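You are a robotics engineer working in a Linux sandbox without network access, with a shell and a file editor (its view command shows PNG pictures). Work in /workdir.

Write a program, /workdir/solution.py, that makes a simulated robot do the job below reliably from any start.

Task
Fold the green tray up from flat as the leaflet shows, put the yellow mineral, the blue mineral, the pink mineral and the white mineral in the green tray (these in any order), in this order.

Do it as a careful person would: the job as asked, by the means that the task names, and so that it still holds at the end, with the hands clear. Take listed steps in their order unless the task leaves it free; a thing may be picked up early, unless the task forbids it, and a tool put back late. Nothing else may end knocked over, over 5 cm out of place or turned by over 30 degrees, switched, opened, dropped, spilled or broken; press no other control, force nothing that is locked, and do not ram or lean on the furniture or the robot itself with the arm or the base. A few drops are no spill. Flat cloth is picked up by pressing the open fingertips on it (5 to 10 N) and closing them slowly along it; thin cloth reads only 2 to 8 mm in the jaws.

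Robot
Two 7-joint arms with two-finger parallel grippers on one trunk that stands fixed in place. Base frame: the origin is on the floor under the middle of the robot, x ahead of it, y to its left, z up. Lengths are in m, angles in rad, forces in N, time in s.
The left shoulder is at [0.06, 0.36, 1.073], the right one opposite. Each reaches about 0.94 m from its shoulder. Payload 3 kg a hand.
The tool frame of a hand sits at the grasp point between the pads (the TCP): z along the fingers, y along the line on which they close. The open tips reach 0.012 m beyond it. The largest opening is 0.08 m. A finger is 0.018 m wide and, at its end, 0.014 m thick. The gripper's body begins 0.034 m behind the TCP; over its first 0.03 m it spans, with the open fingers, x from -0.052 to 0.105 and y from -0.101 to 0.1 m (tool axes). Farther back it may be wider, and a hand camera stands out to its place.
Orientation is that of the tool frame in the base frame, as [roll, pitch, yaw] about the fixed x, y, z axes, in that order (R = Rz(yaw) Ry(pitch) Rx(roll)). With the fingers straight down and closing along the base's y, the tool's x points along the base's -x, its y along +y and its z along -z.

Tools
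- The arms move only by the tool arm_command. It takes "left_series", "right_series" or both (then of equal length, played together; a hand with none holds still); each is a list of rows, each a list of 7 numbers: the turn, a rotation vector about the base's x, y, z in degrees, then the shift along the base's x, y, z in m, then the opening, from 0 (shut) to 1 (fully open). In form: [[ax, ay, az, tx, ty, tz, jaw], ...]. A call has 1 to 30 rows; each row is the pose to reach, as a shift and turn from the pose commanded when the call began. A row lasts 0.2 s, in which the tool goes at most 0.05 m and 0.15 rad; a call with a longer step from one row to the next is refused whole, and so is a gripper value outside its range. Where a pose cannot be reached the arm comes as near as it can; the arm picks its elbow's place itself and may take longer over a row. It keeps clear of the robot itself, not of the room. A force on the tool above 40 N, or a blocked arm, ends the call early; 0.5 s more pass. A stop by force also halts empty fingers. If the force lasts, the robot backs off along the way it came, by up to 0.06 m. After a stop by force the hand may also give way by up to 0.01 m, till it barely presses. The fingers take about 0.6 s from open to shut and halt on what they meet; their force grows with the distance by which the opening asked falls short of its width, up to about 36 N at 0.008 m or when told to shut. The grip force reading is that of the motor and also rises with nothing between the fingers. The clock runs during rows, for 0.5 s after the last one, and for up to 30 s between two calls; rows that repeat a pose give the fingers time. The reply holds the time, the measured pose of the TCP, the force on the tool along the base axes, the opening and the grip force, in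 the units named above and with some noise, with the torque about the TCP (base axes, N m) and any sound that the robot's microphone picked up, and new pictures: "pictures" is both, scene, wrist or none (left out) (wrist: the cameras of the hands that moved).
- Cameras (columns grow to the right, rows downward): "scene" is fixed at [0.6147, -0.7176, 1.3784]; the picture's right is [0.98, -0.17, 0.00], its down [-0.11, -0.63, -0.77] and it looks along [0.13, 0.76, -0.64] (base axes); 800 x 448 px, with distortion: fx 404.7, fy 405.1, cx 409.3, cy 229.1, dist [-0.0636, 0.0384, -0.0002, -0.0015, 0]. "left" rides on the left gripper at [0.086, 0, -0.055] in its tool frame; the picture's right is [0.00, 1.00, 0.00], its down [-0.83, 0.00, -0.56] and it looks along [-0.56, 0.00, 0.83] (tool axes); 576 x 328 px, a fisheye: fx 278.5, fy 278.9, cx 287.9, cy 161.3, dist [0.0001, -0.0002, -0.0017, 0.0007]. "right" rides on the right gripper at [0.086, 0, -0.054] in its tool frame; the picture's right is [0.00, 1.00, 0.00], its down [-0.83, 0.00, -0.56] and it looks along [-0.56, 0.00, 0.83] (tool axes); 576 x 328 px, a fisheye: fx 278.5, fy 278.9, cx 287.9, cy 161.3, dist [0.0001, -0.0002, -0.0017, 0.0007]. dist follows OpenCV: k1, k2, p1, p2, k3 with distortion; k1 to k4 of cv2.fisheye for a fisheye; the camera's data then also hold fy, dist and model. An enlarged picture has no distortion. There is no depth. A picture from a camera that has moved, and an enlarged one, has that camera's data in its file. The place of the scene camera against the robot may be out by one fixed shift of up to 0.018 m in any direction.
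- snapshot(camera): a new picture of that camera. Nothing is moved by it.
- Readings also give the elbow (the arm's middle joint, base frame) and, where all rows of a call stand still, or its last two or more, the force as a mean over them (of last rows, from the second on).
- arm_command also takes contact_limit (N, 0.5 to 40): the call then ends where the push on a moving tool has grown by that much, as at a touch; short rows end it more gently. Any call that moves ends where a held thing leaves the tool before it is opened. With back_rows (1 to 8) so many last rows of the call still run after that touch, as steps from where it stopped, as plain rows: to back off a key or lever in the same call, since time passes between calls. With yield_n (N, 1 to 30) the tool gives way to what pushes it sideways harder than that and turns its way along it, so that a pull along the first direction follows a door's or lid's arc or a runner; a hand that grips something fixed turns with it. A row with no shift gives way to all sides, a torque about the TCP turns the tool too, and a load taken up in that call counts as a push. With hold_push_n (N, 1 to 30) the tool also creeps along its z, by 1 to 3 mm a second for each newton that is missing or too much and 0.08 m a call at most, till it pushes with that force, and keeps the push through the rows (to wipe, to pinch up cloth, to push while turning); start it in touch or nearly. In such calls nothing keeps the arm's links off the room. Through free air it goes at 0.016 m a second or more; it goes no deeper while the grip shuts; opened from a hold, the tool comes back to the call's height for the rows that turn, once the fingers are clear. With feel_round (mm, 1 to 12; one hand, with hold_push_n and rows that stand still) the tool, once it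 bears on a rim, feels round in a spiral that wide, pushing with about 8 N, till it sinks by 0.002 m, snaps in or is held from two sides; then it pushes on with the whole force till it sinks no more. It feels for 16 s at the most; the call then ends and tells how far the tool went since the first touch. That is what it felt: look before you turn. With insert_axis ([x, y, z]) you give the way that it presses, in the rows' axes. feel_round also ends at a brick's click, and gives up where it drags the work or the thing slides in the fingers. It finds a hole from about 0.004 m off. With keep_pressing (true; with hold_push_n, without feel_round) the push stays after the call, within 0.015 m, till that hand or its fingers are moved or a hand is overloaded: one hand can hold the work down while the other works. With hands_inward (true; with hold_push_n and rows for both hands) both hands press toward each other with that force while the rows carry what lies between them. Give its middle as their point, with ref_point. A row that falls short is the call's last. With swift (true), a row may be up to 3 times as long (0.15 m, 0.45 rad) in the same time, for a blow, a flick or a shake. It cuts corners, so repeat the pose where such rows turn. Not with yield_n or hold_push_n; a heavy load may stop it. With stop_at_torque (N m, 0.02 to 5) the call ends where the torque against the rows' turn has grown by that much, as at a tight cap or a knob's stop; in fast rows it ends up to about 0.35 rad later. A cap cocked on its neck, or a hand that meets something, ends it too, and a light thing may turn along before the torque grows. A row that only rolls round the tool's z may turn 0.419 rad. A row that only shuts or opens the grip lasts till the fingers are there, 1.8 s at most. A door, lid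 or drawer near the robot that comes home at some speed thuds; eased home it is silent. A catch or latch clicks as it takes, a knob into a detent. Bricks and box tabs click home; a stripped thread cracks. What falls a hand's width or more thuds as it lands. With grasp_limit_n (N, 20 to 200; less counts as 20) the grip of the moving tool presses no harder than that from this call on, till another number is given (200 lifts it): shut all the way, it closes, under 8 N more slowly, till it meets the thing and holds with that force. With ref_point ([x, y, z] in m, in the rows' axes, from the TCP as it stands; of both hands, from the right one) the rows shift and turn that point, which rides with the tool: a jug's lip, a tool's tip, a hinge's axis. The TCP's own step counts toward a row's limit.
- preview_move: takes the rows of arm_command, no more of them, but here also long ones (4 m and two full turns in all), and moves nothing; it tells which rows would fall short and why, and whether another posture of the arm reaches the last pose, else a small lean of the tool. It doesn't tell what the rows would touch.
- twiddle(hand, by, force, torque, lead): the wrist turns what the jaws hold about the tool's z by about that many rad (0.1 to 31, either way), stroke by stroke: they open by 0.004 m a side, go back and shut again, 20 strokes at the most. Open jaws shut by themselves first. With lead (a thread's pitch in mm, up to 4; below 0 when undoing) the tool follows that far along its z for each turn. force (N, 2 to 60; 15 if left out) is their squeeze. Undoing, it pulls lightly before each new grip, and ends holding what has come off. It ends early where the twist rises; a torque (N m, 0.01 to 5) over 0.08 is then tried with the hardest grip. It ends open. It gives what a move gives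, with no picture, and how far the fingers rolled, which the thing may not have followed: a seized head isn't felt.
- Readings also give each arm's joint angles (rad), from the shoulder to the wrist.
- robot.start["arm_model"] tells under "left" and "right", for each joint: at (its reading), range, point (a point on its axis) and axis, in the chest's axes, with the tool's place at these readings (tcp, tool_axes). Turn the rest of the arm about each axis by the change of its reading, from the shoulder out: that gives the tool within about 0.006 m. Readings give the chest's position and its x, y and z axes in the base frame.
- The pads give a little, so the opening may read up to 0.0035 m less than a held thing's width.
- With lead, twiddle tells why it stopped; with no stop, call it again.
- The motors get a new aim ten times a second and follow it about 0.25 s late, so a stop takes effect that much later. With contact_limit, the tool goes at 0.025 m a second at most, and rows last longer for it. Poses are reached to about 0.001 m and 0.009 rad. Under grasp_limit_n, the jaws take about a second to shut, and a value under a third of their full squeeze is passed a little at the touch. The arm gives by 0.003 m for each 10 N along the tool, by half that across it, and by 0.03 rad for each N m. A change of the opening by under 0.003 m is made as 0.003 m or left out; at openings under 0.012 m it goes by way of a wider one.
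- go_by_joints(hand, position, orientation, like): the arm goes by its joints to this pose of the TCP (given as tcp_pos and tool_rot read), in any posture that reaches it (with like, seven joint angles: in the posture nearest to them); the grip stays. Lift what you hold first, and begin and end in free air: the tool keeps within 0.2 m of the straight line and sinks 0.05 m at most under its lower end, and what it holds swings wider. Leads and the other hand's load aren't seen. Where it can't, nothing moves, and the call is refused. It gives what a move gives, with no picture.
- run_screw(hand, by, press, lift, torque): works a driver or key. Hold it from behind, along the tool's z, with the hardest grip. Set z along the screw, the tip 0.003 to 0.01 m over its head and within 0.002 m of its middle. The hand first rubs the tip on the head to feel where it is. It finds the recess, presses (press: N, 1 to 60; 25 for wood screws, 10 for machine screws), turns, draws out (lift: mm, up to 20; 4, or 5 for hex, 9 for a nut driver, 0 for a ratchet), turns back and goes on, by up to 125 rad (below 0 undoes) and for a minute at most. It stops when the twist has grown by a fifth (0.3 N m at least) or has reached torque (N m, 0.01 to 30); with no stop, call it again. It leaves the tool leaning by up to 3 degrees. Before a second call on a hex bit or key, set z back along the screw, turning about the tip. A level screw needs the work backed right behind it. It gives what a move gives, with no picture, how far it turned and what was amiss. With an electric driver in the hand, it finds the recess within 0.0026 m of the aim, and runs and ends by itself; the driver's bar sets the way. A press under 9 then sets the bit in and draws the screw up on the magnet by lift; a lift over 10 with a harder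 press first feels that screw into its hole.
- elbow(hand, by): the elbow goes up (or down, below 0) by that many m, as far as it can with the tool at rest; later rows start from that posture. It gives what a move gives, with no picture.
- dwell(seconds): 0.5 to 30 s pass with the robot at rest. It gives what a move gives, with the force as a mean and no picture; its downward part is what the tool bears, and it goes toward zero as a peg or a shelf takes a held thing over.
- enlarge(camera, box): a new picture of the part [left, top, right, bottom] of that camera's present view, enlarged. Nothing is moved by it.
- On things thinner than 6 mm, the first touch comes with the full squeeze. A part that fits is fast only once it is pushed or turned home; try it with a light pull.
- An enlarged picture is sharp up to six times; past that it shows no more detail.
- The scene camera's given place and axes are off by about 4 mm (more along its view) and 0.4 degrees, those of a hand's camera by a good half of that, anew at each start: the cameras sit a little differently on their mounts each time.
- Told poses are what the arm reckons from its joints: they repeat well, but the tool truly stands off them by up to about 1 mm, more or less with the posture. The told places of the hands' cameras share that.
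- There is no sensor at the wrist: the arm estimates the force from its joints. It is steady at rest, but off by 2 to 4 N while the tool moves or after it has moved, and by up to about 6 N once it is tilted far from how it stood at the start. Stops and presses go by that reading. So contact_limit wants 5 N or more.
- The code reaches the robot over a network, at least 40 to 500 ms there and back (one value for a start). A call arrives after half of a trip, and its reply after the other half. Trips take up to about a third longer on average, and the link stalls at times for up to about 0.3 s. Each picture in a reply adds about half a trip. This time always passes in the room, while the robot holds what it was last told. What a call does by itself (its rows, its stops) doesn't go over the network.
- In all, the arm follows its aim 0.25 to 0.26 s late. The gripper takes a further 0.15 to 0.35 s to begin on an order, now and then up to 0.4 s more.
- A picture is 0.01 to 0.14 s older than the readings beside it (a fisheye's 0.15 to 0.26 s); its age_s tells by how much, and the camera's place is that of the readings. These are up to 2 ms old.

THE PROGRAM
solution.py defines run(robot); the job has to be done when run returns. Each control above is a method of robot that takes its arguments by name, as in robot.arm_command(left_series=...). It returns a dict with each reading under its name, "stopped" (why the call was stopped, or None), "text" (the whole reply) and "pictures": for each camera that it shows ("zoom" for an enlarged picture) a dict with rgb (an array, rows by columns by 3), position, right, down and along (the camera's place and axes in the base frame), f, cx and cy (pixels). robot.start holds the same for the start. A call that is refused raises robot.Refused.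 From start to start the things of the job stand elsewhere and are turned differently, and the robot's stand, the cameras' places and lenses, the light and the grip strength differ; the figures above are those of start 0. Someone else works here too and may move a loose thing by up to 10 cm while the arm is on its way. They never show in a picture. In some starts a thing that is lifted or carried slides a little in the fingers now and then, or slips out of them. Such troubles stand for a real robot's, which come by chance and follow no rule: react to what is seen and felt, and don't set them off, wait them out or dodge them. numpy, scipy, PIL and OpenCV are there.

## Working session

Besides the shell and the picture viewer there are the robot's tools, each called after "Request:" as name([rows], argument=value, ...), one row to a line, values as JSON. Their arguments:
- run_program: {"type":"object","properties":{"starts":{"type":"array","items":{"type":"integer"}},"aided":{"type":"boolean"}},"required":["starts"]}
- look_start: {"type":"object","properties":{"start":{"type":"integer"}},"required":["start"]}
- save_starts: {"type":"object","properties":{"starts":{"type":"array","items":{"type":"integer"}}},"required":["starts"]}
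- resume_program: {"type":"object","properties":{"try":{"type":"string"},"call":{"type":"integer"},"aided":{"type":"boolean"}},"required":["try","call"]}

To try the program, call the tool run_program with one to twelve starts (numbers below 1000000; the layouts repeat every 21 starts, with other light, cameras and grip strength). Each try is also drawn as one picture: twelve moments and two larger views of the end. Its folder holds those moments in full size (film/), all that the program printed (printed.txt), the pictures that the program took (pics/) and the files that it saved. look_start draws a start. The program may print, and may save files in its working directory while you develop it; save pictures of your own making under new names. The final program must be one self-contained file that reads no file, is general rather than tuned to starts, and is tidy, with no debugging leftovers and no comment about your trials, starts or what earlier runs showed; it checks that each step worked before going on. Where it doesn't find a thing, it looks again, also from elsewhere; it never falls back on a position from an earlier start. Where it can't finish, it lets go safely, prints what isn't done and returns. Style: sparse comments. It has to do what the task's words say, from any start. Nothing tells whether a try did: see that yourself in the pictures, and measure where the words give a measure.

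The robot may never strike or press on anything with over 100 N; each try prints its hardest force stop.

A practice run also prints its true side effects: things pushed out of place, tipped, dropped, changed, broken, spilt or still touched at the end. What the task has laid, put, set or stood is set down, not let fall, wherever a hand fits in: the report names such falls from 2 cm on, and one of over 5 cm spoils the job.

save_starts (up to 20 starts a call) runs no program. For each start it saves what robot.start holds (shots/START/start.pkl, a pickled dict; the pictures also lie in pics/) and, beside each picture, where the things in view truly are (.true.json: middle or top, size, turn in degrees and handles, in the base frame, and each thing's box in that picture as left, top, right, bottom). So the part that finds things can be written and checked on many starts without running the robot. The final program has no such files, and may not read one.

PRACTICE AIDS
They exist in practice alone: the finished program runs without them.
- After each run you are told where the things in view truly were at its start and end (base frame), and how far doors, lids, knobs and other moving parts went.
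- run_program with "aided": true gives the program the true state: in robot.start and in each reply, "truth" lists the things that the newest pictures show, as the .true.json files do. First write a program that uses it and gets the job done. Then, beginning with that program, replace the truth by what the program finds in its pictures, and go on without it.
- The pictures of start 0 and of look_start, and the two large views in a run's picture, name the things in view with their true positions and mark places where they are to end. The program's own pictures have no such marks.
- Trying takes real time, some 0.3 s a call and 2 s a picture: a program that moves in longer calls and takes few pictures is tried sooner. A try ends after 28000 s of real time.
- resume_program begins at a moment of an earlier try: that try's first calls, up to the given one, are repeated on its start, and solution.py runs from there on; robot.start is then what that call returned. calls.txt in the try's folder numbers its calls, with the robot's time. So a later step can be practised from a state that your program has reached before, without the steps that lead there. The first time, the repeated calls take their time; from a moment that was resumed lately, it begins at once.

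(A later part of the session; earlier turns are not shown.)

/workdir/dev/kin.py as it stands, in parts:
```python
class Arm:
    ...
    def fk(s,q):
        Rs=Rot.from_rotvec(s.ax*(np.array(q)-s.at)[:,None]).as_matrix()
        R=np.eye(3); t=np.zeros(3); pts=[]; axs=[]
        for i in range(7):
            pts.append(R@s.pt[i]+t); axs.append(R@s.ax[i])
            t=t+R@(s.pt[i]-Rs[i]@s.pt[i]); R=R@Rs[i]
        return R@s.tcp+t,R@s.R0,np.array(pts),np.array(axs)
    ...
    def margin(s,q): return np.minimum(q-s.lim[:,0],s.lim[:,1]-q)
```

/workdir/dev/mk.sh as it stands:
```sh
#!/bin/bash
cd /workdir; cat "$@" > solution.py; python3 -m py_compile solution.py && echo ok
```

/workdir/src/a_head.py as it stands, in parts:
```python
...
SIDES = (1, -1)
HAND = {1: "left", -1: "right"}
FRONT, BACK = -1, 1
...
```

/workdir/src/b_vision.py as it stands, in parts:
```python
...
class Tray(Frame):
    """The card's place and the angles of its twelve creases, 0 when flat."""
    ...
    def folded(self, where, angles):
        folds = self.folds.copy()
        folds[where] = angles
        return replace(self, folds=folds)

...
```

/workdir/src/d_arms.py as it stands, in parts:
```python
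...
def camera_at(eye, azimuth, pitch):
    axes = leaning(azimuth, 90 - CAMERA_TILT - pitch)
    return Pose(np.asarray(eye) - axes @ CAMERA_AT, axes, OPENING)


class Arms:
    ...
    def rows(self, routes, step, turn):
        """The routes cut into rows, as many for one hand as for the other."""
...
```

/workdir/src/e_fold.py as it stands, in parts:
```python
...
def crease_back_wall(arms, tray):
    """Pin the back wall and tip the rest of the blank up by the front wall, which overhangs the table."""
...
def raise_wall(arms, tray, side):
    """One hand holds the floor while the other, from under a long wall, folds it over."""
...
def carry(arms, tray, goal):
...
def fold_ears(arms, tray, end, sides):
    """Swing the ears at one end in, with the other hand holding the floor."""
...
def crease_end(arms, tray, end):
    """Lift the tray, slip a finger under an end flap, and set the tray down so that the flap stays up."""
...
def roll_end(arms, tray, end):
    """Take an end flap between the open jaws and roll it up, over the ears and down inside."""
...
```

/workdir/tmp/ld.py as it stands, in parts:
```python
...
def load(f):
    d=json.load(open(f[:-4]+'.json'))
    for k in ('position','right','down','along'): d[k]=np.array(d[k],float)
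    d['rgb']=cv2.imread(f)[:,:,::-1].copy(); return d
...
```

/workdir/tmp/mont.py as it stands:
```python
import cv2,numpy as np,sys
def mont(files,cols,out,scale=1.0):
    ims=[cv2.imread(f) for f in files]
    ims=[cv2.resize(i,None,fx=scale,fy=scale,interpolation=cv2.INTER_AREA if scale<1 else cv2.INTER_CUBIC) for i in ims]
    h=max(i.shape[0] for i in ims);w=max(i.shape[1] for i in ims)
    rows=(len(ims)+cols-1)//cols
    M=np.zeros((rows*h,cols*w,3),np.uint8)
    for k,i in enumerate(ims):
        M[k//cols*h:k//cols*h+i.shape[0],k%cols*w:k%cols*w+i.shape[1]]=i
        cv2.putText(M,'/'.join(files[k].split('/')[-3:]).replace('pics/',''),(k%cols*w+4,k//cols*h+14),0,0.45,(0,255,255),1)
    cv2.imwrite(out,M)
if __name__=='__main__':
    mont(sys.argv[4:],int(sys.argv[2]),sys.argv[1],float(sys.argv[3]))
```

```bash
cd /workdir; ./lg.py $(ls runs | tail -1 | cut -c1-3)
```

```text
== 041_start2
top,front,right,left=0.7401,0.5143,-0.4618,0.3802 > 0.693,-0.040,36
move blue aside #11 aim 42 24.0 [ 0.8 -3. ] -1.0 > 0.693,-0.039,36
move yellow aside #21 aim 36 36.0 [0.  0.2] 1.0 > 0.693,-0.039,36
move pink aside #31 aim -15 -14.0 [-2.7 -0.2] 0.0 > 0.694,-0.038,36
slide #41 > 0.657,-0.040,22
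slide #47 > 0.624,-0.041,8
slide #53 > 0.595,-0.043,-4
slide #59 [#63 40N] > 0.601,-0.036,-9
slide #66 > 0.573,-0.038,-22
slide #72 > 0.569,-0.019,-41
slide #77 > 0.575,-0.019,-48
slide #82 > 0.577,-0.015,-52
crease back wall #87 [#92  left REACH: row 24 (row 24: the arm would meet the other arm; short by 0.004 m and 0.0 rad)] > 0.573,-0.022,-52 B=18/18
crease back wall #97 [#102  left REACH: row 24 (row 24: the arm would meet the other arm; short by 0.005 m and 0.0 rad)] > 0.569,-0.027,-52
raise front wall #107 [#112  left REACH: row 17 (row 17: the arm would meet the other arm; short by 0.007 m and 0.0 rad)] [#114  left REACH: row 4 (row 4: the arm would meet the other arm; short by 0.006 m and 0.0 rad)] > 0.571,-0.027,-52 F=30/28
raise front wall #117 [#122  left REACH: row 18 (row 18: the arm would meet the other arm; short by 0.006 m and 0.0 rad)] [#124  left REACH: row 4 (row 4: the arm would meet the other arm; short by 0.013 m and 0.0 rad)] > 0.571,-0.028,-52 F=50/50
raise front wall #127 [#132  left REACH: row 14 (row 14: the arm would meet the other arm; short by 0.005 m and 0.0 rad)] [#134  left REACH: row 4 (row 4: the arm would meet the other arm; short by 0.012 m and 0.0 rad)] > 0.572,-0.028,-52
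raise front wall #137 [#142  left REACH: row 14 (row 14: the arm would meet the other arm; short by 0.006 m and 0.0 rad)] [#144  left REACH: row 4 (row 4: the arm would meet the other arm; short by 0.013 m and 0.0 rad)] > 0.572,-0.028,-52
raise front wall #147
```

```bash
cd /workdir; cat > tmp/j1.py <<'E'
import pickle,sys,numpy as np
from scipy.spatial.transform import Rotation as Rot
np.set_printoptions(precision=3,suppress=True,linewidth=200)
exec(open('/workdir/dev/kin.py').read())
S=pickle.load(open('/workdir/shots/0/start.pkl','rb')); A={h:Arm(S['arm_model'][h],np.array(S['chest position'])) for h in('left','right')}
def show(ql,qr):
    for h,q in (('left',ql),('right',qr)):
        p,R,pts,ax=A[h].fk(q); print('  ',h,np.array(q),'elbow',pts[3],'wrist',pts[4],'j7',pts[6],'tcp',p)
if __name__=='__main__':
    P,L,J=pickle.load(open(sys.argv[1]+'/dump.pkl','rb'))
    for n,ql,qr,el,er in J:
        if str(n) in sys.argv[2:]: print(n); show(ql,qr)
E
python3 tmp/j1.py runs/041_start2 11 87 92 122; cat runs/029_start16/calls.txt | sed -n 25,52p | tr '\n' ';'; ./lg.py 041 42 66 | grep -v "LOOK\|err" | cut -c1-150 | awk '{gsub(/\|[ 0-9-]*@/,"@"); print}' | grep "R[0-9]* z=[0-9][0-9]\?\.\|STEP"
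cat > solution.py <<'E'
def run(robot):
    r=robot.start; print(r['time'],r['left_joint angles'],r['right_joint angles'],r['left_tcp_pos'],r['right_tcp_pos'])
E
```

```text
11
   left [0.274 0.122 0.042 1.929 0.049 1.237 0.3  ] elbow [0.175 0.324 1.377] wrist [0.535 0.206 1.272] j7 [0.601 0.18  1.154] tcp [0.586 0.18  1.055]
   right [0.211 0.077 0.    1.986 0.038 1.23  0.192] elbow [ 0.164 -0.338  1.382] wrist [ 0.533 -0.259  1.273] j7 [ 0.602 -0.241  1.154] tcp [ 0.586 -0.241  1.055]
87
   left [0.241 0.126 0.075 1.923 0.047 1.243 0.297] elbow [0.176 0.325 1.376] wrist [0.536 0.207 1.273] j7 [0.602 0.18  1.154] tcp [0.587 0.18  1.055]
   right [ 0.724  0.087 -0.524  1.986  0.073  1.234  0.169] elbow [ 0.161 -0.326  1.382] wrist [ 0.532 -0.255  1.273] j7 [ 0.601 -0.24   1.154] tcp [ 0.586 -0.241  1.055]
92
   left [-0.134  0.628  0.881  2.471  0.382 -0.513 -0.836] elbow [0.294 0.327 1.298] wrist [0.335 0.097 0.982] j7 [0.458 0.047 0.942] tcp [ 0.5   -0.006  0.868]
   right [ 0.571  0.661 -0.136  2.018  0.433  0.534 -2.157] elbow [ 0.283 -0.23   1.272] wrist [ 0.515 -0.142  0.967] j7 [ 0.594 -0.123  0.855] tcp [ 0.586 -0.113  0.756]
122
   left [ 0.585  0.579 -0.065  2.29  -0.946 -0.234  0.6  ] elbow [0.264 0.231 1.292] wrist [0.429 0.149 0.945] j7 [0.458 0.031 0.879] tcp [ 0.484 -0.003  0.788]
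   right [ 0.405  0.71   0.108  1.93   0.119  0.525 -1.843] elbow [ 0.303 -0.246  1.259] wrist [ 0.521 -0.107  0.963] j7 [ 0.594 -0.063  0.855] tcp [ 0.587 -0.052  0.756]
25 38.9 s arm_command;26 39.8 s arm_command;27 41.1 s arm_command;28 42.6 s arm_command;29 49.1 s arm_command;30 50.8 s arm_command;31 53.5 s arm_command;32 55.9 s arm_command;33 61.6 s arm_command;34 70.4 s dwell;35 74.0 s arm_command;36 76.2 s arm_command;37 77.7 s arm_command;38 79.7 s arm_command;39 86.3 s arm_command;40 88.3 s arm_command;41 90.2 s arm_command;42 96.2 s arm_command;43 106.9 s dwell;44 109.4 s arm_command;45 110.5 s arm_command;46 111.9 s arm_command;47 113.6 s arm_command;48 115.5 s arm_command;49 116.7 s arm_command;50 118.0 s arm_command;51 123.8 s arm_command;52 134.5 s dwell; #43 t=106 R9 z=15.1 F=0,1,1 g=65.1 @0.693,-0.039,36 t0 
 #44 t=107 R5 z=3.0 F=-0,-1,8 g=65.1 @0.694,-0.038,36 t0 
 #45 t=114 R30 z=3.1 F=2,3,8 g=64.8 @0.663,-0.031,23 t0 
 #46 t=116 R7 z=23.6 F=0,1,-0 g=65.1 @0.658,-0.039,22 t0 
STEP slide the blank to the table's edge after call 47 {}
 #49 t=124 R9 z=15.4 F=1,-1,2 g=66.0 @0.658,-0.039,22 t0 
 #50 t=126 R5 z=2.9 F=-3,-2,10 g=66.0 @0.658,-0.039,22 t0 
 #51 t=132 R30 z=2.8 F=3,3,8 g=65.7 @0.630,-0.034,9 t0 
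 #52 t=134 R7 z=22.5 F=0,1,1 g=66.0 @0.624,-0.041,8 t0 
STEP slide the blank to the table's edge after call 53 {}
 #55 t=144 R9 z=14.8 F=1,-0,1 g=66.0 @0.624,-0.041,8 t0 
 #56 t=146 R4 z=2.6 F=-2,-1,10 g=65.7 @0.625,-0.041,8 t0 
 #57 t=152 R30 z=3.1 F=4,4,10 g=65.7 @0.602,-0.037,-3 t0 
 #58 t=154 R7 z=23.1 F=1,-1,-1 g=66.0 @0.595,-0.042,-4 t0 
STEP slide the blank to the table's edge after call 59 {}
 #61 t=163 R9 z=15.8 F=1,-1,2 g=65.1 @0.595,-0.042,-4 t0 
 #62 t=165 R5 z=2.9 F=-3,-2,10 g=65.1 @0.595,-0.042,-4 t0 
 #63 t=168 R30 z=3.0 F=0,1,1 g=65.1 @0.601,-0.036,-9 t0 stopped in row 13 (right hand): passed its limit at 40 N (the readin
 #64 t=169 R3 z=3.0 F=0,1,0 g=80.1 @0.601,-0.036,-9 t0 
 #65 t=171 R5 z=63.1 F=0,-0,1 g=80.1 @0.601,-0.036,-9 t0 
STEP slide the blank to the table's edge after call 66 {}
```

```bash
cd /workdir; ls runs/041_start2/film; python3 tmp/mont.py tmp/m1.png 2 0.8 runs/041_start2/film/0[789]_*.png runs/041_start2/film/10_*.png
```

```text
00_0s.png
01_28s.png
02_46s.png
03_72s.png
04_90s.png
05_122s.png
06_152s.png
07_189s.png
08_227s.png
09_288s.png
10_340s.png
11_406s.png
```

View /workdir/tmp/m1.png

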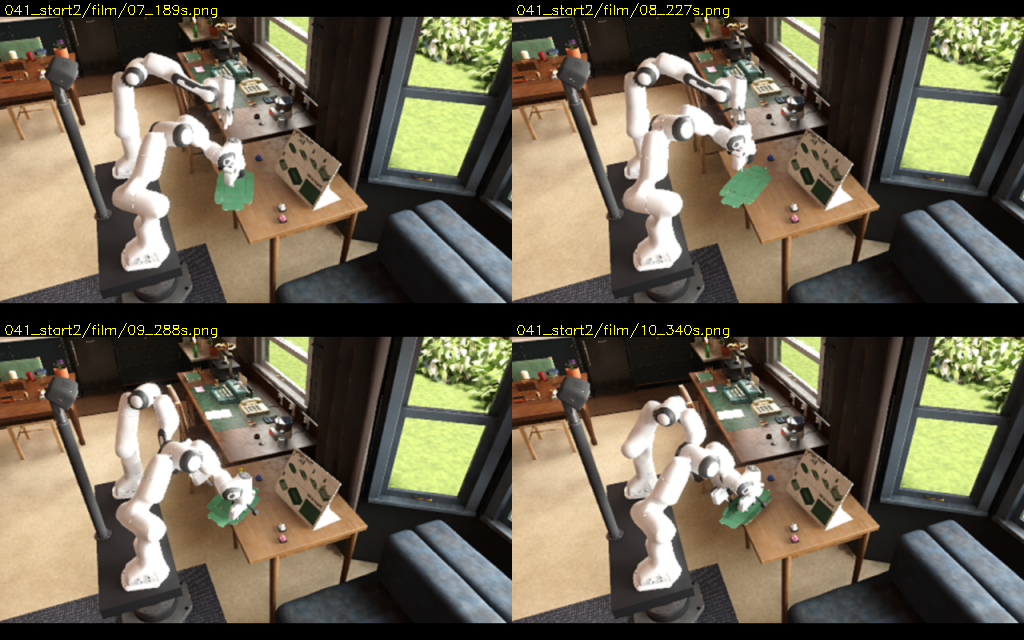

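Request:
resume_program(try="029_start16", call=42)

```text
start 16: the program ran to its end; ended at 96 s after 0 calls; force stops 0; side effects: sp tray is still touched; sp tray front is still touched; picture: runs/042_start16/film.png
truly, at the start (base frame, m): green tray middle [0.737, -0.031, 0.741], turned -95.0 degrees; yellow mineral middle [0.653, 0.224, 0.758], turned -118.0 degrees; green tray inside top [0.741, -0.031, 0.743], turned -95.0 degrees; blue mineral middle [0.816, 0.25, 0.759], turned -109.0 degrees; pink mineral middle [0.602, -0.316, 0.759], turned -114.0 degrees; white mineral middle [0.791, -0.348, 0.759], turned -101.0 degrees; green tray right front ear middle [0.642, -0.14, 0.741], turned to 0.0 degrees (shut 90.0, open 0.0); green tray left inner wall middle [0.752, 0.141, 0.741], turned to 0.0 degrees (shut 90.0, open 0.0); green tray left front ear middle [0.663, 0.093, 0.741], turned to 0.0 degrees (shut 90.0, open 0.0); green tray left wall top middle [0.749, 0.114, 0.741], turned to 0.0 degrees (shut 90.0, open 0.0); green tray left outer wall middle [0.747, 0.086, 0.741], turned to 0.0 degrees (shut 90.0, open 0.0); green tray right inner wall middle [0.722, -0.202, 0.741], turned to 0.0 degrees (shut 90.0, open 0.0); green tray right wall top middle [0.724, -0.175, 0.741], turned to 0.0 degrees (shut 90.0, open 0.0); green tray right outer wall middle [0.726, -0.148, 0.741], turned to 0.0 degrees (shut 90.0, open 0.0); green tray front wall middle [0.651, -0.023, 0.741], turned to 0.0 degrees (shut 90.0, open 0.0); green tray left back ear middle [0.831, 0.079, 0.741], turned to 0.0 degrees (shut 90.0, open 0.0)
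truly, at the end (base frame, m): green tray middle [0.583, -0.015, 0.741], turned -134.0 degrees; yellow mineral middle [0.653, 0.224, 0.758], turned -118.0 degrees; green tray inside top [0.586, -0.017, 0.743], turned -134.0 degrees; blue mineral middle [0.816, 0.25, 0.759], turned -109.0 degrees; pink mineral middle [0.602, -0.316, 0.759], turned -114.0 degrees; white mineral middle [0.791, -0.348, 0.759], turned -101.0 degrees; green tray front wall middle [0.553, 0.015, 0.757], turned to 140.7 degrees (shut 90.0, open 0.0); green tray back wall middle [0.643, -0.073, 0.751], turned to 23.8 degrees (shut 90.0, open 0.0); green tray right front ear middle [0.468, -0.064, 0.761], turned to -12.7 degrees (shut 90.0, open 0.0); green tray right outer wall middle [0.501, -0.099, 0.742], turned to 0.3 degrees (shut 90.0, open 0.0); green tray right wall top middle [0.482, -0.118, 0.742], turned to -0.0 degrees (shut 90.0, open 0.0); green tray right back ear middle [0.56, -0.156, 0.751], turned to 0.1 degrees (shut 90.0, open 0.0); green tray left outer wall middle [0.665, 0.069, 0.742], turned to 0.3 degrees (shut 90.0, open 0.0); green tray left back ear middle [0.724, 0.011, 0.751], turned to 0.1 degrees (shut 90.0, open 0.0); green tray right inner wall middle [0.463, -0.137, 0.742], turned to -0.0 degrees (shut 90.0, open 0.0); green tray left front ear middle [0.63, 0.102, 0.761], turned to -12.7 degrees (shut 90.0, open 0.0)
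truly, parts that move: green tray right front ear turns from 90 (shut) to 0 (open) degrees: 0 at the start, -12.7 to 0 on the way, -12.7 at the end; green tray left inner wall turns from 90 (shut) to 0 (open) degrees: 0 at the start, 0 to 0 on the way, 0 at the end; green tray left front ear turns from 90 (shut) to 0 (open) degrees: 0 at the start, -12.7 to 0 on the way, -12.7 at the end; green tray left wall top turns from 90 (shut) to 0 (open) degrees: 0 at the start, 0 to 0 on the way, -0 at the end; green tray left outer wall turns from 90 (shut) to 0 (open) degrees: 0 at the start, 0 to 1.4 on the way, 0.3 at the end; green tray right inner wall turns from 90 (shut) to 0 (open) degrees: 0 at the start, 0 to 0 on the way, -0 at the end; green tray right wall top turns from 90 (shut) to 0 (open) degrees: 0 at the start, 0 to 0 on the way, -0 at the end; green tray right outer wall turns from 90 (shut) to 0 (open) degrees: 0 at the start, 0 to 1.8 on the way, 0.3 at the end
96.2 [0.536, 0.648, 0.197, 2.248, 0.347, -0.197, -0.473] [0.005, 0.853, 0.529, 1.824, -0.468, 0.642, -1.583] [0.5216, -0.0128, 0.7744] [0.5988, -0.0375, 0.756]
```

```bash
cd /workdir; cat > tmp/j2.py <<'E'
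exec(open('/workdir/tmp/j1.py').read().split("if __name__")[0])
def pts(h,q):
    p,R,P,ax=A[h].fk(q); o={'elbow':P[3],'wrist':P[4],'j7':P[6],'j7top':P[6]-0.107*R[:,2]*0+(P[4]-P[6])@R[:,2]*R[:,2],'tcp':p}
    for n,l in (('palm+',(0,0.08,-0.065)),('palm-',(0,-0.08,-0.065)),('palm',(0,0,-0.065)),('cam',(0.086,0,-0.055))): o[n]=p+R@l
    for t in (0.25,0.5,0.75): o['fore%d'%(t*100)]=P[3]+t*(P[4]-P[3])
    return o
def rep(name,ql,qr):
    a,b=pts('left',ql),pts('right',qr); print(name); 
    D=sorted((np.linalg.norm(a[i]-b[j]),i,j) for i in a for j in b if j.startswith(('fore','wrist','j7top')) or i.startswith(('fore','wrist','j7top')))
    print('   ',' '.join('%s-%s %.3f'%(i,j,d) for d,i,j in D[:6]))
if __name__=='__main__':
    ql,qr=[0.536, 0.648, 0.197, 2.248, 0.347, -0.197, -0.473],[0.005, 0.853, 0.529, 1.824, -0.468, 0.642, -1.583]
    show(ql,qr); rep('dev ok',ql,qr)
    P,L,J=pickle.load(open('runs/041_start2/dump.pkl','rb'))
    for n,ql,qr,el,er in J:
        if n in (92,102,112,114,122,124,132,134): rep(n,ql,qr)
    print(S['arm_model']['left']['range'])
E
python3 tmp/j2.py
```

```text
   left [ 0.536  0.648  0.197  2.248  0.347 -0.197 -0.473] elbow [0.271 0.216 1.276] wrist [0.38  0.071 0.928] j7 [0.491 0.017 0.864] tcp [ 0.521 -0.014  0.774]
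   right [ 0.005  0.853  0.529  1.824 -0.468  0.642 -1.583] elbow [ 0.345 -0.317  1.227] wrist [ 0.554 -0.118  0.961] j7 [ 0.608 -0.047  0.855] tcp [ 0.599 -0.038  0.756]
dev ok
    j7-j7top 0.175 j7-wrist 0.177 palm--wrist 0.181 palm-j7top 0.184 palm+-j7top 0.185 palm-wrist 0.186
92
    palm--wrist 0.168 tcp-wrist 0.170 palm-wrist 0.183 tcp-j7top 0.190 palm--fore75 0.197 j7-wrist 0.199
102
    palm--wrist 0.169 tcp-wrist 0.171 palm-wrist 0.185 tcp-j7top 0.190 palm--fore75 0.199 j7-wrist 0.200
112
    j7-wrist 0.177 palm-wrist 0.185 palm--wrist 0.186 j7-j7top 0.192 palm+-j7top 0.193 j7top-wrist 0.194
114
    palm-wrist 0.176 j7-wrist 0.177 palm--wrist 0.179 palm+-j7top 0.188 palm-j7top 0.193 tcp-wrist 0.193
122
    j7-wrist 0.174 palm-wrist 0.180 palm--wrist 0.182 palm+-j7top 0.196 j7top-wrist 0.196 j7-j7top 0.197
124
    palm-wrist 0.174 j7-wrist 0.174 palm--wrist 0.175 tcp-wrist 0.191 palm+-j7top 0.192 palm-j7top 0.196
132
    j7-wrist 0.173 palm-wrist 0.180 palm--wrist 0.183 j7top-wrist 0.195 palm+-j7top 0.195 j7-j7top 0.196
134
    palm-wrist 0.175 j7-wrist 0.175 palm--wrist 0.178 tcp-wrist 0.192 palm+-j7top 0.193 palm-j7top 0.198
[[-2.86234, 2.86234], [-1.72788, 1.72788], [-2.86234, 2.86234], [0.10472, 3.03687], [-2.86234, 2.86234], [-0.57596, 3.12414], [-3.64774, 2.07694]]
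```

```bash
cd /workdir; cat > tmp/j3.py <<'E'
exec(open('/workdir/tmp/j2.py').read().split("if __name__")[0])
def follow(h,q,p1,R1,n=20):
    p0,R0,_,_=A[h].fk(q); rv=Rot.from_matrix(R1@R0.T).as_rotvec()
    for k in range(1,n+1): q,e=A[h].ik(p0+(p1-p0)*k/n,Rot.from_rotvec(rv*k/n).as_matrix()@R0,q)
    return q
if __name__=='__main__':
    P,L,J=pickle.load(open('runs/041_start2/dump.pkl','rb')); J={j[0]:j for j in J}
    for a,b in ((1,2),(41,42),(42,43),(87,88),(88,89),(90,91),(91,92),(96,97),(107,108),(110,111),(111,112)):
        for k,h in ((1,'left'),(2,'right')):
            if np.abs(np.subtract(J[a][k],J[b][k])).max()<0.02: continue
            p,R,_,_=A[h].fk(J[b][k]); q=follow(h,np.array(J[a][k]),p,R)
            print(a,b,h,np.array(J[a][k]),np.array(J[b][k]),(q-J[b][k])[[0,2,4]])
E
python3 tmp/j3.py
```

```text
Traceback (most recent call last):
  File "/workdir/tmp/j3.py", line 1, in <module>
    exec(open('/workdir/tmp/j2.py').read().split("if __name__")[0])
    ~~~~^^^^^^^^^^^^^^^^^^^^^^^^^^^^^^^^^^^^^^^^^^^^^^^^^^^^^^^^^^^
  File "<string>", line 1
    exec(open('/workdir/tmp/j1.py').read().split("
                                                 ^
SyntaxError: unterminated string literal (detected at line 1)
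```

```bash
cd /workdir; sed -i 's/\.split("if __name__")\[0\]/.rsplit("\\nif __name__",1)[0]/' tmp/j2.py tmp/j3.py; python3 tmp/j3.py
```

```text
1 2 right [0.133 0.079 0.084 1.986 0.024 1.234 0.206] [ 0.293  0.646  0.197  1.642 -0.15   0.866 -0.073] [ 0. -0.  0.]
41 42 right [0.187 0.08  0.028 1.979 0.033 1.239 0.197] [ 0.342  0.71   0.157  1.522 -0.122  0.916 -0.098] [ 0.004 -0.004  0.004]
42 43 right [ 0.342  0.71   0.157  1.522 -0.122  0.916 -0.098] [ 0.363  0.925  0.131  1.471 -0.154  0.761 -0.087] [ 0.001 -0.001  0.001]
87 88 left [0.241 0.126 0.075 1.923 0.047 1.243 0.297] [ 0.037  0.295  0.707  2.635  0.614 -0.183 -0.846] [ 0.    -0.003 -0.014]
87 88 right [ 0.724  0.087 -0.524  1.986  0.073  1.234  0.169] [ 0.593  0.38  -0.185  2.063  0.298  0.768 -2.046] [-0.008  0.008 -0.004]
88 89 right [ 0.593  0.38  -0.185  2.063  0.298  0.768 -2.046] [ 0.56   0.628 -0.127  2.035  0.403  0.552 -2.138] [-0.008  0.008 -0.008]
90 91 left [ 0.023  0.295  0.717  2.637  0.606 -0.18  -0.852] [ 0.07   0.806  0.609  2.484  0.485 -0.511 -0.951] [ 0.01  -0.013 -0.018]
91 92 left [ 0.07   0.806  0.609  2.484  0.485 -0.511 -0.951] [-0.134  0.628  0.881  2.471  0.382 -0.513 -0.836] [ 0.001 -0.002 -0.002]
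96 97 left [-0.382  0.45   1.087  2.635  0.319 -0.452 -0.724] [-0.485  0.185  0.846  1.923 -0.091  1.244  0.4  ] [-0.005  0.005 -0.001]
96 97 right [ 0.574  0.545 -0.162  2.051  0.377  0.616 -2.122] [ 0.716  0.093 -0.515  1.979  0.075  1.237  0.173] [ 0.171 -0.178  0.021]
107 108 left [-0.86   0.396  1.306  1.909 -0.326  1.293  0.567] [ 0.024  0.342  0.396  2.438 -1.607 -0.094  1.086] [ 0.087 -0.088  0.013]
107 108 right [ 0.628  0.084 -0.426  1.986  0.072  1.232  0.173] [ 0.644  0.417 -0.094  2.012  0.188  0.726 -1.812] [-0.046  0.048 -0.029]
110 111 left [ 0.023  0.342  0.398  2.44  -1.602 -0.093  1.079] [-0.175  0.829  0.609  2.206 -2.339  0.206  1.599] [-0.016  0.013  0.011]
111 112 left [-0.175  0.829  0.609  2.206 -2.339  0.206  1.599] [ 0.012  0.667  0.478  2.178 -1.901  0.07   1.323] [ 0.024 -0.023 -0.009]
```

```bash
cd /workdir; cat > tmp/mock.py <<'E'
exec(open('/workdir/tmp/j1.py').read().rsplit("\nif __name__",1)[0])
for n in ('a_head','b_vision','c_find','d_arms','e_fold','f_minerals','g_job'): exec(compile(open(f'/workdir/src/{n}.py').read(),n,'exec'))
def segd(a,b,c,d):
    t=np.linspace(0,1,12)[:,None]; P=a+t*(b-a); Q=c+t*(d-c); return np.linalg.norm(P[:,None]-Q,axis=2).min()
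def looking(side): return camera_at((0.51,-0.03+side*0.21,1.123),0,65)
def posture(side,q1):
    a=A[HAND[side]]; P=looking(side); q=np.array([q1,0.1,0.25-q1,1.95,0,1.23,0.25])
    for k in range(30):
        q[0]=q1; q,e=a.ik(P.place,P.axes,q)
    return q
class Mock(Arms):
    def __init__(s,q):
        s.q={k:np.array(v) for k,v in q.items()}; s.aim={k:looking(k) for k in SIDES}; s.clicks=0; s.shoulder={k:np.array([0.06,0.36*k,1.073]) for k in SIDES}
        s.rec=[]; s.poses=[]
    def pose(s,side): return s.aim[side]
    def gap(s,side): return 0.003 if s.aim[side].gap==0 and not getattr(s,'mineral',0) else max(s.aim[side].gap,0.0375*getattr(s,'mineral',0))
    def push(s,side): return 10
    def wait(s,t): pass
    def move(s,routes,step=0.04,turn=0.14,**k):
        for row in s.rows(routes,max(step,0.02),turn):
            err=0;dq=0
            for side,P in row.items():
                q,e=A[HAND[side]].ik(P.place,P.axes,s.q[side],it=25); dq=max(dq,abs(q-s.q[side]).max()); s.q[side]=q; err=max(err,e); s.aim[side]=P; s.poses.append((side,P))
            G={}
            for side in SIDES:
                p,R,P,ax=A[HAND[side]].fk(s.q[side]); G[side]=(p,p-0.207*R[:,2],P[3],P[4])
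            c=min(segd(*G[k][:2],*G[-k][2:]) for k in SIDES)
            s.rec.append((c,err,dq,*[A[HAND[k]].margin(s.q[k]).min() for k in SIDES]))
        return False
    def summary(s):
        r=np.array(s.rec); return 'clr %.3f err %.4f dq %.2f marg %.2f %.2f'%(r[:,0].min(),r[:,1].max(),r[:,2].max(),r[:,3].min(),r[:,4].min())
def tray_at(x,y,yaw,**f):
    T=Tray(np.array([x,y,0.74]),yaw,np.zeros(12))
    return T.folded(slice(0,len(f.get('f',()))),f.get('f',()))
def steps(yaw=-55,x=0.579):
    E=lambda *f: tray_at(x,-0.015,yaw,f=f); B=lambda *f: tray_at(0.613,-0.04,0,f=f)
    return {'crease':lambda a:crease_back_wall(a,E()),'front':lambda a:raise_wall(a,E(0,25),FRONT),'back':lambda a:raise_wall(a,E(82,25),BACK),
     'carry':lambda a:carry(a,E(82,82),B()),'earsL':lambda a:fold_ears(a,B(82,82),1,[-1,1]),'earsR':lambda a:fold_ears(a,B(82,82),-1,[-1,1]),
     'crL':lambda a:crease_end(a,B(82,82),1),'crR':lambda a:crease_end(a,B(82,82),-1),'rollL':lambda a:roll_end(a,B(82,82),1),'rollR':lambda a:roll_end(a,B(82,82),-1)}
if __name__=='__main__':
    for q1 in (0.5,0.1,-0.3,-0.7,-1.1):
        q={k:posture(k,q1) for k in SIDES}; print(q1,q[1],q[-1])
        for n,f in steps().items():
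            m=Mock(q); f(m); print('   ',n,m.summary())
E
time python3 tmp/mock.py
```

```text
0.5 [ 0.5    0.127 -0.194  1.924  0.075  1.244  0.276] [ 0.5    0.082 -0.294  1.983  0.059  1.235  0.181]
    crease clr 0.161 err 0.0002 dq 0.41 marg 0.46 0.92
    front clr 0.153 err 0.0002 dq 0.41 marg 0.21 0.98
    back clr 0.177 err 0.0002 dq 0.13 marg 0.94 0.95
    carry clr 0.293 err 0.0002 dq 0.14 marg 0.76 1.05
    earsL clr 0.186 err 0.0002 dq 0.16 marg 0.70 0.97
    earsR clr 0.168 err 0.0002 dq 0.18 marg 0.90 0.60
    crL clr 0.217 err 0.0001 dq 0.20 marg 0.86 0.76
    crR clr 0.203 err 0.0001 dq 0.20 marg 0.94 0.82
    rollL clr 0.224 err 0.0002 dq 0.12 marg 0.91 0.92
    rollR clr 0.207 err 0.0002 dq 0.12 marg 0.92 0.85
0.1 [0.1   0.128 0.223 1.924 0.023 1.242 0.315] [0.1   0.079 0.117 1.983 0.026 1.234 0.206]
    crease clr 0.177 err 0.0002 dq 0.16 marg 0.05 0.92
    front clr 0.170 err 0.0002 dq 0.16 marg 0.09 0.93
    back clr 0.194 err 0.0002 dq 0.12 marg 0.97 0.95
    carry clr 0.299 err 0.0002 dq 0.12 marg 0.76 1.05
    earsL clr 0.201 err 0.0002 dq 0.15 marg 0.69 0.97
    earsR clr 0.183 err 0.0002 dq 0.17 marg 0.87 0.60
    crL clr 0.232 err 0.0001 dq 0.18 marg 0.85 0.77
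    crR clr 0.214 err 0.0002 dq 0.19 marg 0.95 0.81
    rollL clr 0.242 err 0.0002 dq 0.11 marg 0.91 0.92
    rollR clr 0.224 err 0.0002 dq 0.11 marg 0.89 0.84
-0.3 [-0.3    0.154  0.645  1.924 -0.042  1.243  0.362] [-0.3    0.091  0.528  1.983 -0.011  1.233  0.234]
    crease clr 0.194 err 0.0001 dq 0.12 marg 0.08 0.92
    front clr 0.185 err 0.0002 dq 0.10 marg 0.13 0.83
    back clr 0.212 err 0.0002 dq 0.12 marg 0.91 0.85
    carry clr 0.302 err 0.0000 dq 0.11 marg 0.78 1.05
    earsL clr 0.215 err 0.0002 dq 0.15 marg 0.69 0.90
    earsR clr 0.200 err 0.0002 dq 0.15 marg 0.78 0.59
    crL clr 0.255 err 0.0002 dq 0.15 marg 0.84 0.79
    crR clr 0.233 err 0.0001 dq 0.17 marg 0.96 0.80
    rollL clr 0.254 err 0.0002 dq 0.10 marg 0.91 0.91
    rollR clr 0.244 err 0.0002 dq 0.11 marg 0.79 0.85
-0.7 [-0.7    0.251  1.088  1.921 -0.17   1.254  0.457] [-0.7    0.132  0.947  1.982 -0.072  1.236  0.28 ]
    crease clr 0.207 err 0.0001 dq 0.20 marg 0.04 0.80
    front clr 0.196 err 0.0001 dq 0.20 marg 0.11 0.69
    back clr 0.226 err 0.0002 dq 0.11 marg 0.80 0.65
    carry clr 0.302 err 0.0002 dq 0.10 marg 0.83 1.05
    earsL clr 0.224 err 0.0002 dq 0.15 marg 0.64 0.79
    earsR clr 0.213 err 0.0002 dq 0.18 marg 0.65 0.59
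    crL clr 0.280 err 0.0002 dq 0.13 marg 0.75 0.81
    crR clr 0.258 err 0.0002 dq 0.14 marg 0.84 0.80
    rollL clr 0.259 err 0.0001 dq 0.09 marg 0.81 0.79
    rollR clr 0.261 err 0.0002 dq 0.10 marg 0.66 0.86
-1.1 [-0.947  0.661  1.506  1.892 -0.582  1.393  0.75 ] [-1.088  0.388  1.427  1.971 -0.344  1.286  0.483]
    crease clr 0.216 err 0.0002 dq 0.14 marg 0.55 0.55
    front clr 0.202 err 0.0002 dq 0.14 marg 0.55 0.50
    back clr 0.234 err 0.0002 dq 0.12 marg 0.58 0.40
    carry clr 0.300 err 0.0002 dq 0.12 marg 0.47 1.07
    earsL clr 0.228 err 0.0002 dq 0.14 marg 0.37 0.61
    earsR clr 0.228 err 0.0002 dq 0.14 marg 0.43 0.54
    crL clr 0.294 err 0.0002 dq 0.15 marg 0.37 0.82
    crR clr 0.283 err 0.0002 dq 0.14 marg 0.61 0.56
    rollL clr 0.262 err 0.0002 dq 0.10 marg 0.56 0.63
    rollR clr 0.264 err 0.0002 dq 0.11 marg 0.45 0.74
real	0m2.894s
user	0m3.065s
sys	0m0.028s
```

```bash
cd /workdir && ls && cat mk.sh && wc -l src/*.py && cat src/a_head.py src/d_arms.py
```

```text
__pycache__
dev
lg.py
mk.sh
pics
runs
shots
solution.py
src
start0
tmp
#!/bin/bash
cd /workdir; cat src/[a-g]_*.py "$@" > solution.py; python3 -m py_compile solution.py && echo ok $(wc -l < solution.py)
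   74 src/a_head.py
  239 src/b_vision.py
  133 src/c_find.py
  132 src/d_arms.py
  230 src/e_fold.py
   59 src/f_minerals.py
  288 src/g_job.py
   69 src/z_debug.py
 1224 total
"""Fold the roll-end card tray and stand the four minerals in it.

Tray frame: origin under the middle of the floor, u to the back wall, v to the left end, z up.
Lengths are in m and angles in degrees.
"""
from collections import Counter
from contextlib import suppress
from dataclasses import dataclass, replace
from itertools import product

import cv2
import numpy as np
from scipy.spatial.transform import Rotation

SIDES = (1, -1)
HAND = {1: "left", -1: "right"}
FRONT, BACK = -1, 1
COLOURS = ("yellow", "blue", "pink", "white")

# The blank, from hinge to hinge.
CARD = 0.003
HALF_U, HALF_V, EAR_V = 0.0615, 0.093, 0.0896
WALL, OUTER, RIM, INNER = 0.0485, 0.0485, 0.0068, 0.0468
EAR = np.array([(0.0037, 0), (0.0465, 0), (0.0447, 0.0325), (0.031, 0.057), (0.009, 0.057), (0.004, 0.052)])

# A mineral's square base, and the radius of its crystals at some heights.
BASE_HALF, BASE_HEIGHT = 0.019, 0.010
DOME = ((0.018, 0.011), (0.018, 0.018), (0.014, 0.028), (0.008, 0.035))

# The gripper.
DOWN = np.diag([-1.0, 1.0, -1.0])
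OPENING, TIP, FINGER_HALF, FINGER_THICK = 0.08, 0.012, 0.0089, 0.014
CAMERA_AT, CAMERA_TILT = np.array([0.086, 0, -0.055]), 34


class Setback(Exception):
    """A step did not go as planned; the robot backs off, looks and tries again."""


class LostHold(Setback):
    """What was between the jaws has left them."""


class GiveUp(Exception):
    """The job cannot be finished."""


# ---------------------------------------------------------------- geometry

def rot(axis, degrees):
    return Rotation.from_euler(axis, degrees, degrees=True).as_matrix()


def heading(degrees):
    return np.array([np.cos(np.radians(degrees)), np.sin(np.radians(degrees))])


def wrap(degrees, period=360):
    return (degrees + period / 2) % period - period / 2


@dataclass(frozen=True)
class Frame:
    """A place on the table and a turn about the vertical."""
    origin: np.ndarray
    yaw: float

    def point(self, local):
        return self.origin + np.asarray(local) @ rot("z", self.yaw).T

    def local(self, point):
        return (np.asarray(point) - self.origin) @ rot("z", self.yaw)


# ---------------------------------------------------------------- the arms

@dataclass(frozen=True)
class Pose:
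    """Where a TCP is, the tool's axes, and the gap between the jaws."""
    place: np.ndarray
    axes: np.ndarray
    gap: float

    def shifted(self, shift):
        return replace(self, place=self.place + shift)

    def raised(self, height):
        return self.shifted((0, 0, height))

    def backed(self, distance):
        return self.shifted(-distance * self.axes[:, 2])

    def opened(self, gap):
        return replace(self, gap=gap)

    def turn_to(self, other):
        return Rotation.from_matrix(other.axes @ self.axes.T).as_rotvec()

    def toward(self, other, share):
        return Pose(self.place + share * (other.place - self.place),
                    Rotation.from_rotvec(share * self.turn_to(other)).as_matrix() @ self.axes,
                    self.gap + share * (other.gap - self.gap))

    def row_to(self, other):
        row = [*np.degrees(self.turn_to(other)), *(other.place - self.place), np.clip(other.gap / OPENING, 0, 1)]
        return [float(number) for number in row]


def leaning(azimuth, lean=0):
    """Tool axes with the fingers down and tilted toward an azimuth, the camera trailing."""
    return rot("z", azimuth) @ rot("y", -lean) @ DOWN


def hand_at(frame, point, axes, gap, part=(0, 0, TIP)):
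    """The pose that brings a part of the hand to a point of the frame."""
    axes = rot("z", frame.yaw) @ axes
    return Pose(frame.point(point) - axes @ part, axes, gap)


def camera_at(eye, azimuth, pitch):
    axes = leaning(azimuth, 90 - CAMERA_TILT - pitch)
    return Pose(np.asarray(eye) - axes @ CAMERA_AT, axes, OPENING)


class Arms:
    """Moves both hands through poses, and remembers what each was last told."""

    def __init__(self, robot):
        self.robot, self.reading, self.clicks = robot, robot.start, 0
        self.aim = {side: self.pose(side) for side in SIDES}
        self.shoulder = {side: np.add(robot.start["arm_model"][HAND[side]]["point"][0], robot.start["chest position"])
                         for side in SIDES}

    def pose(self, side):
        axes = Rotation.from_euler("xyz", self.reading[f"{HAND[side]}_tool_rot"]).as_matrix()
        return Pose(np.array(self.reading[f"{HAND[side]}_tcp_pos"]), axes, self.gap(side))

    def gap(self, side):
        return self.reading[f"{HAND[side]}_finger_gap"]

    def push(self, side):
        """How hard the hand presses downward."""
        return self.reading[f"{HAND[side]}_wrist_force"][2]

    def stretch(self, side, points):
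        """The level distance from the shoulder."""
        return np.linalg.norm((points - self.shoulder[side])[..., :2], axis=-1)

    def wait(self, seconds):
        self.reading = self.robot.dwell(seconds=seconds)
        self.clicks += self.heard_clicks()

    def heard_clicks(self):
        return sum(line.count("click") for line in self.reading["text"].splitlines() if line.startswith("heard"))

    def rows(self, routes, step, turn):
        """The routes cut into rows, as many for one hand as for the other."""
        last = {side: self.aim[side] for side in routes}
        for poses in zip(*routes.values()):
            goal = dict(zip(routes, poses))
            count = max(max(np.linalg.norm(goal[side].place - last[side].place) / step,
                            np.linalg.norm(last[side].turn_to(goal[side])) / turn) for side in routes)
            count = max(1, int(np.ceil(count - 1e-6)))
            for row in range(1, count + 1):
                yield {side: last[side].toward(goal[side], row / count) for side in routes}
            last = goal

    def move(self, routes, step=0.04, turn=0.14, pictures="none", **options):
        """Follow a list of poses with each hand given; True if a contact_limit ended the move."""
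        rows = list(self.rows(routes, step, turn))
        while rows:
            part, rows = rows[:30], rows[30:]
            series = {f"{HAND[side]}_series": [self.aim[side].row_to(row[side]) for row in part] for side in routes}
            self.reading = self.robot.arm_command(**series, pictures="none" if rows else pictures, **options)
            self.clicks += self.heard_clicks()
            self.aim.update(part[-1])
            stopped = self.reading["stopped"]
            if stopped or "out of reach" in self.reading["text"]:
                self.settle(routes)
                if not stopped:
                    raise Setback("a pose was out of reach")
                if "left the tool" in stopped:
                    raise LostHold("what the hand held got away")
                if "contact_limit" not in options:
                    raise Setback("a hand met something")
                return True
        return False

    def travel(self, routes, **options):
        """A move that ends at rest in free air, where the readings put the aims right."""
        self.move({side: poses + poses[-1:] for side, poses in routes.items()}, **options)
        self.settle(routes)

    def settle(self, sides):
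        for side in sides:
            self.aim[side] = self.pose(side).opened(self.aim[side].gap)

    def grip(self, side, gap):
        """Set the jaws where the hand stands; the gap that they reach."""
        self.move({side: [self.aim[side].opened(gap)] * 3})
        return self.gap(side)

    def picture(self, side):
        return self.reading["pictures"][HAND[side]]
```

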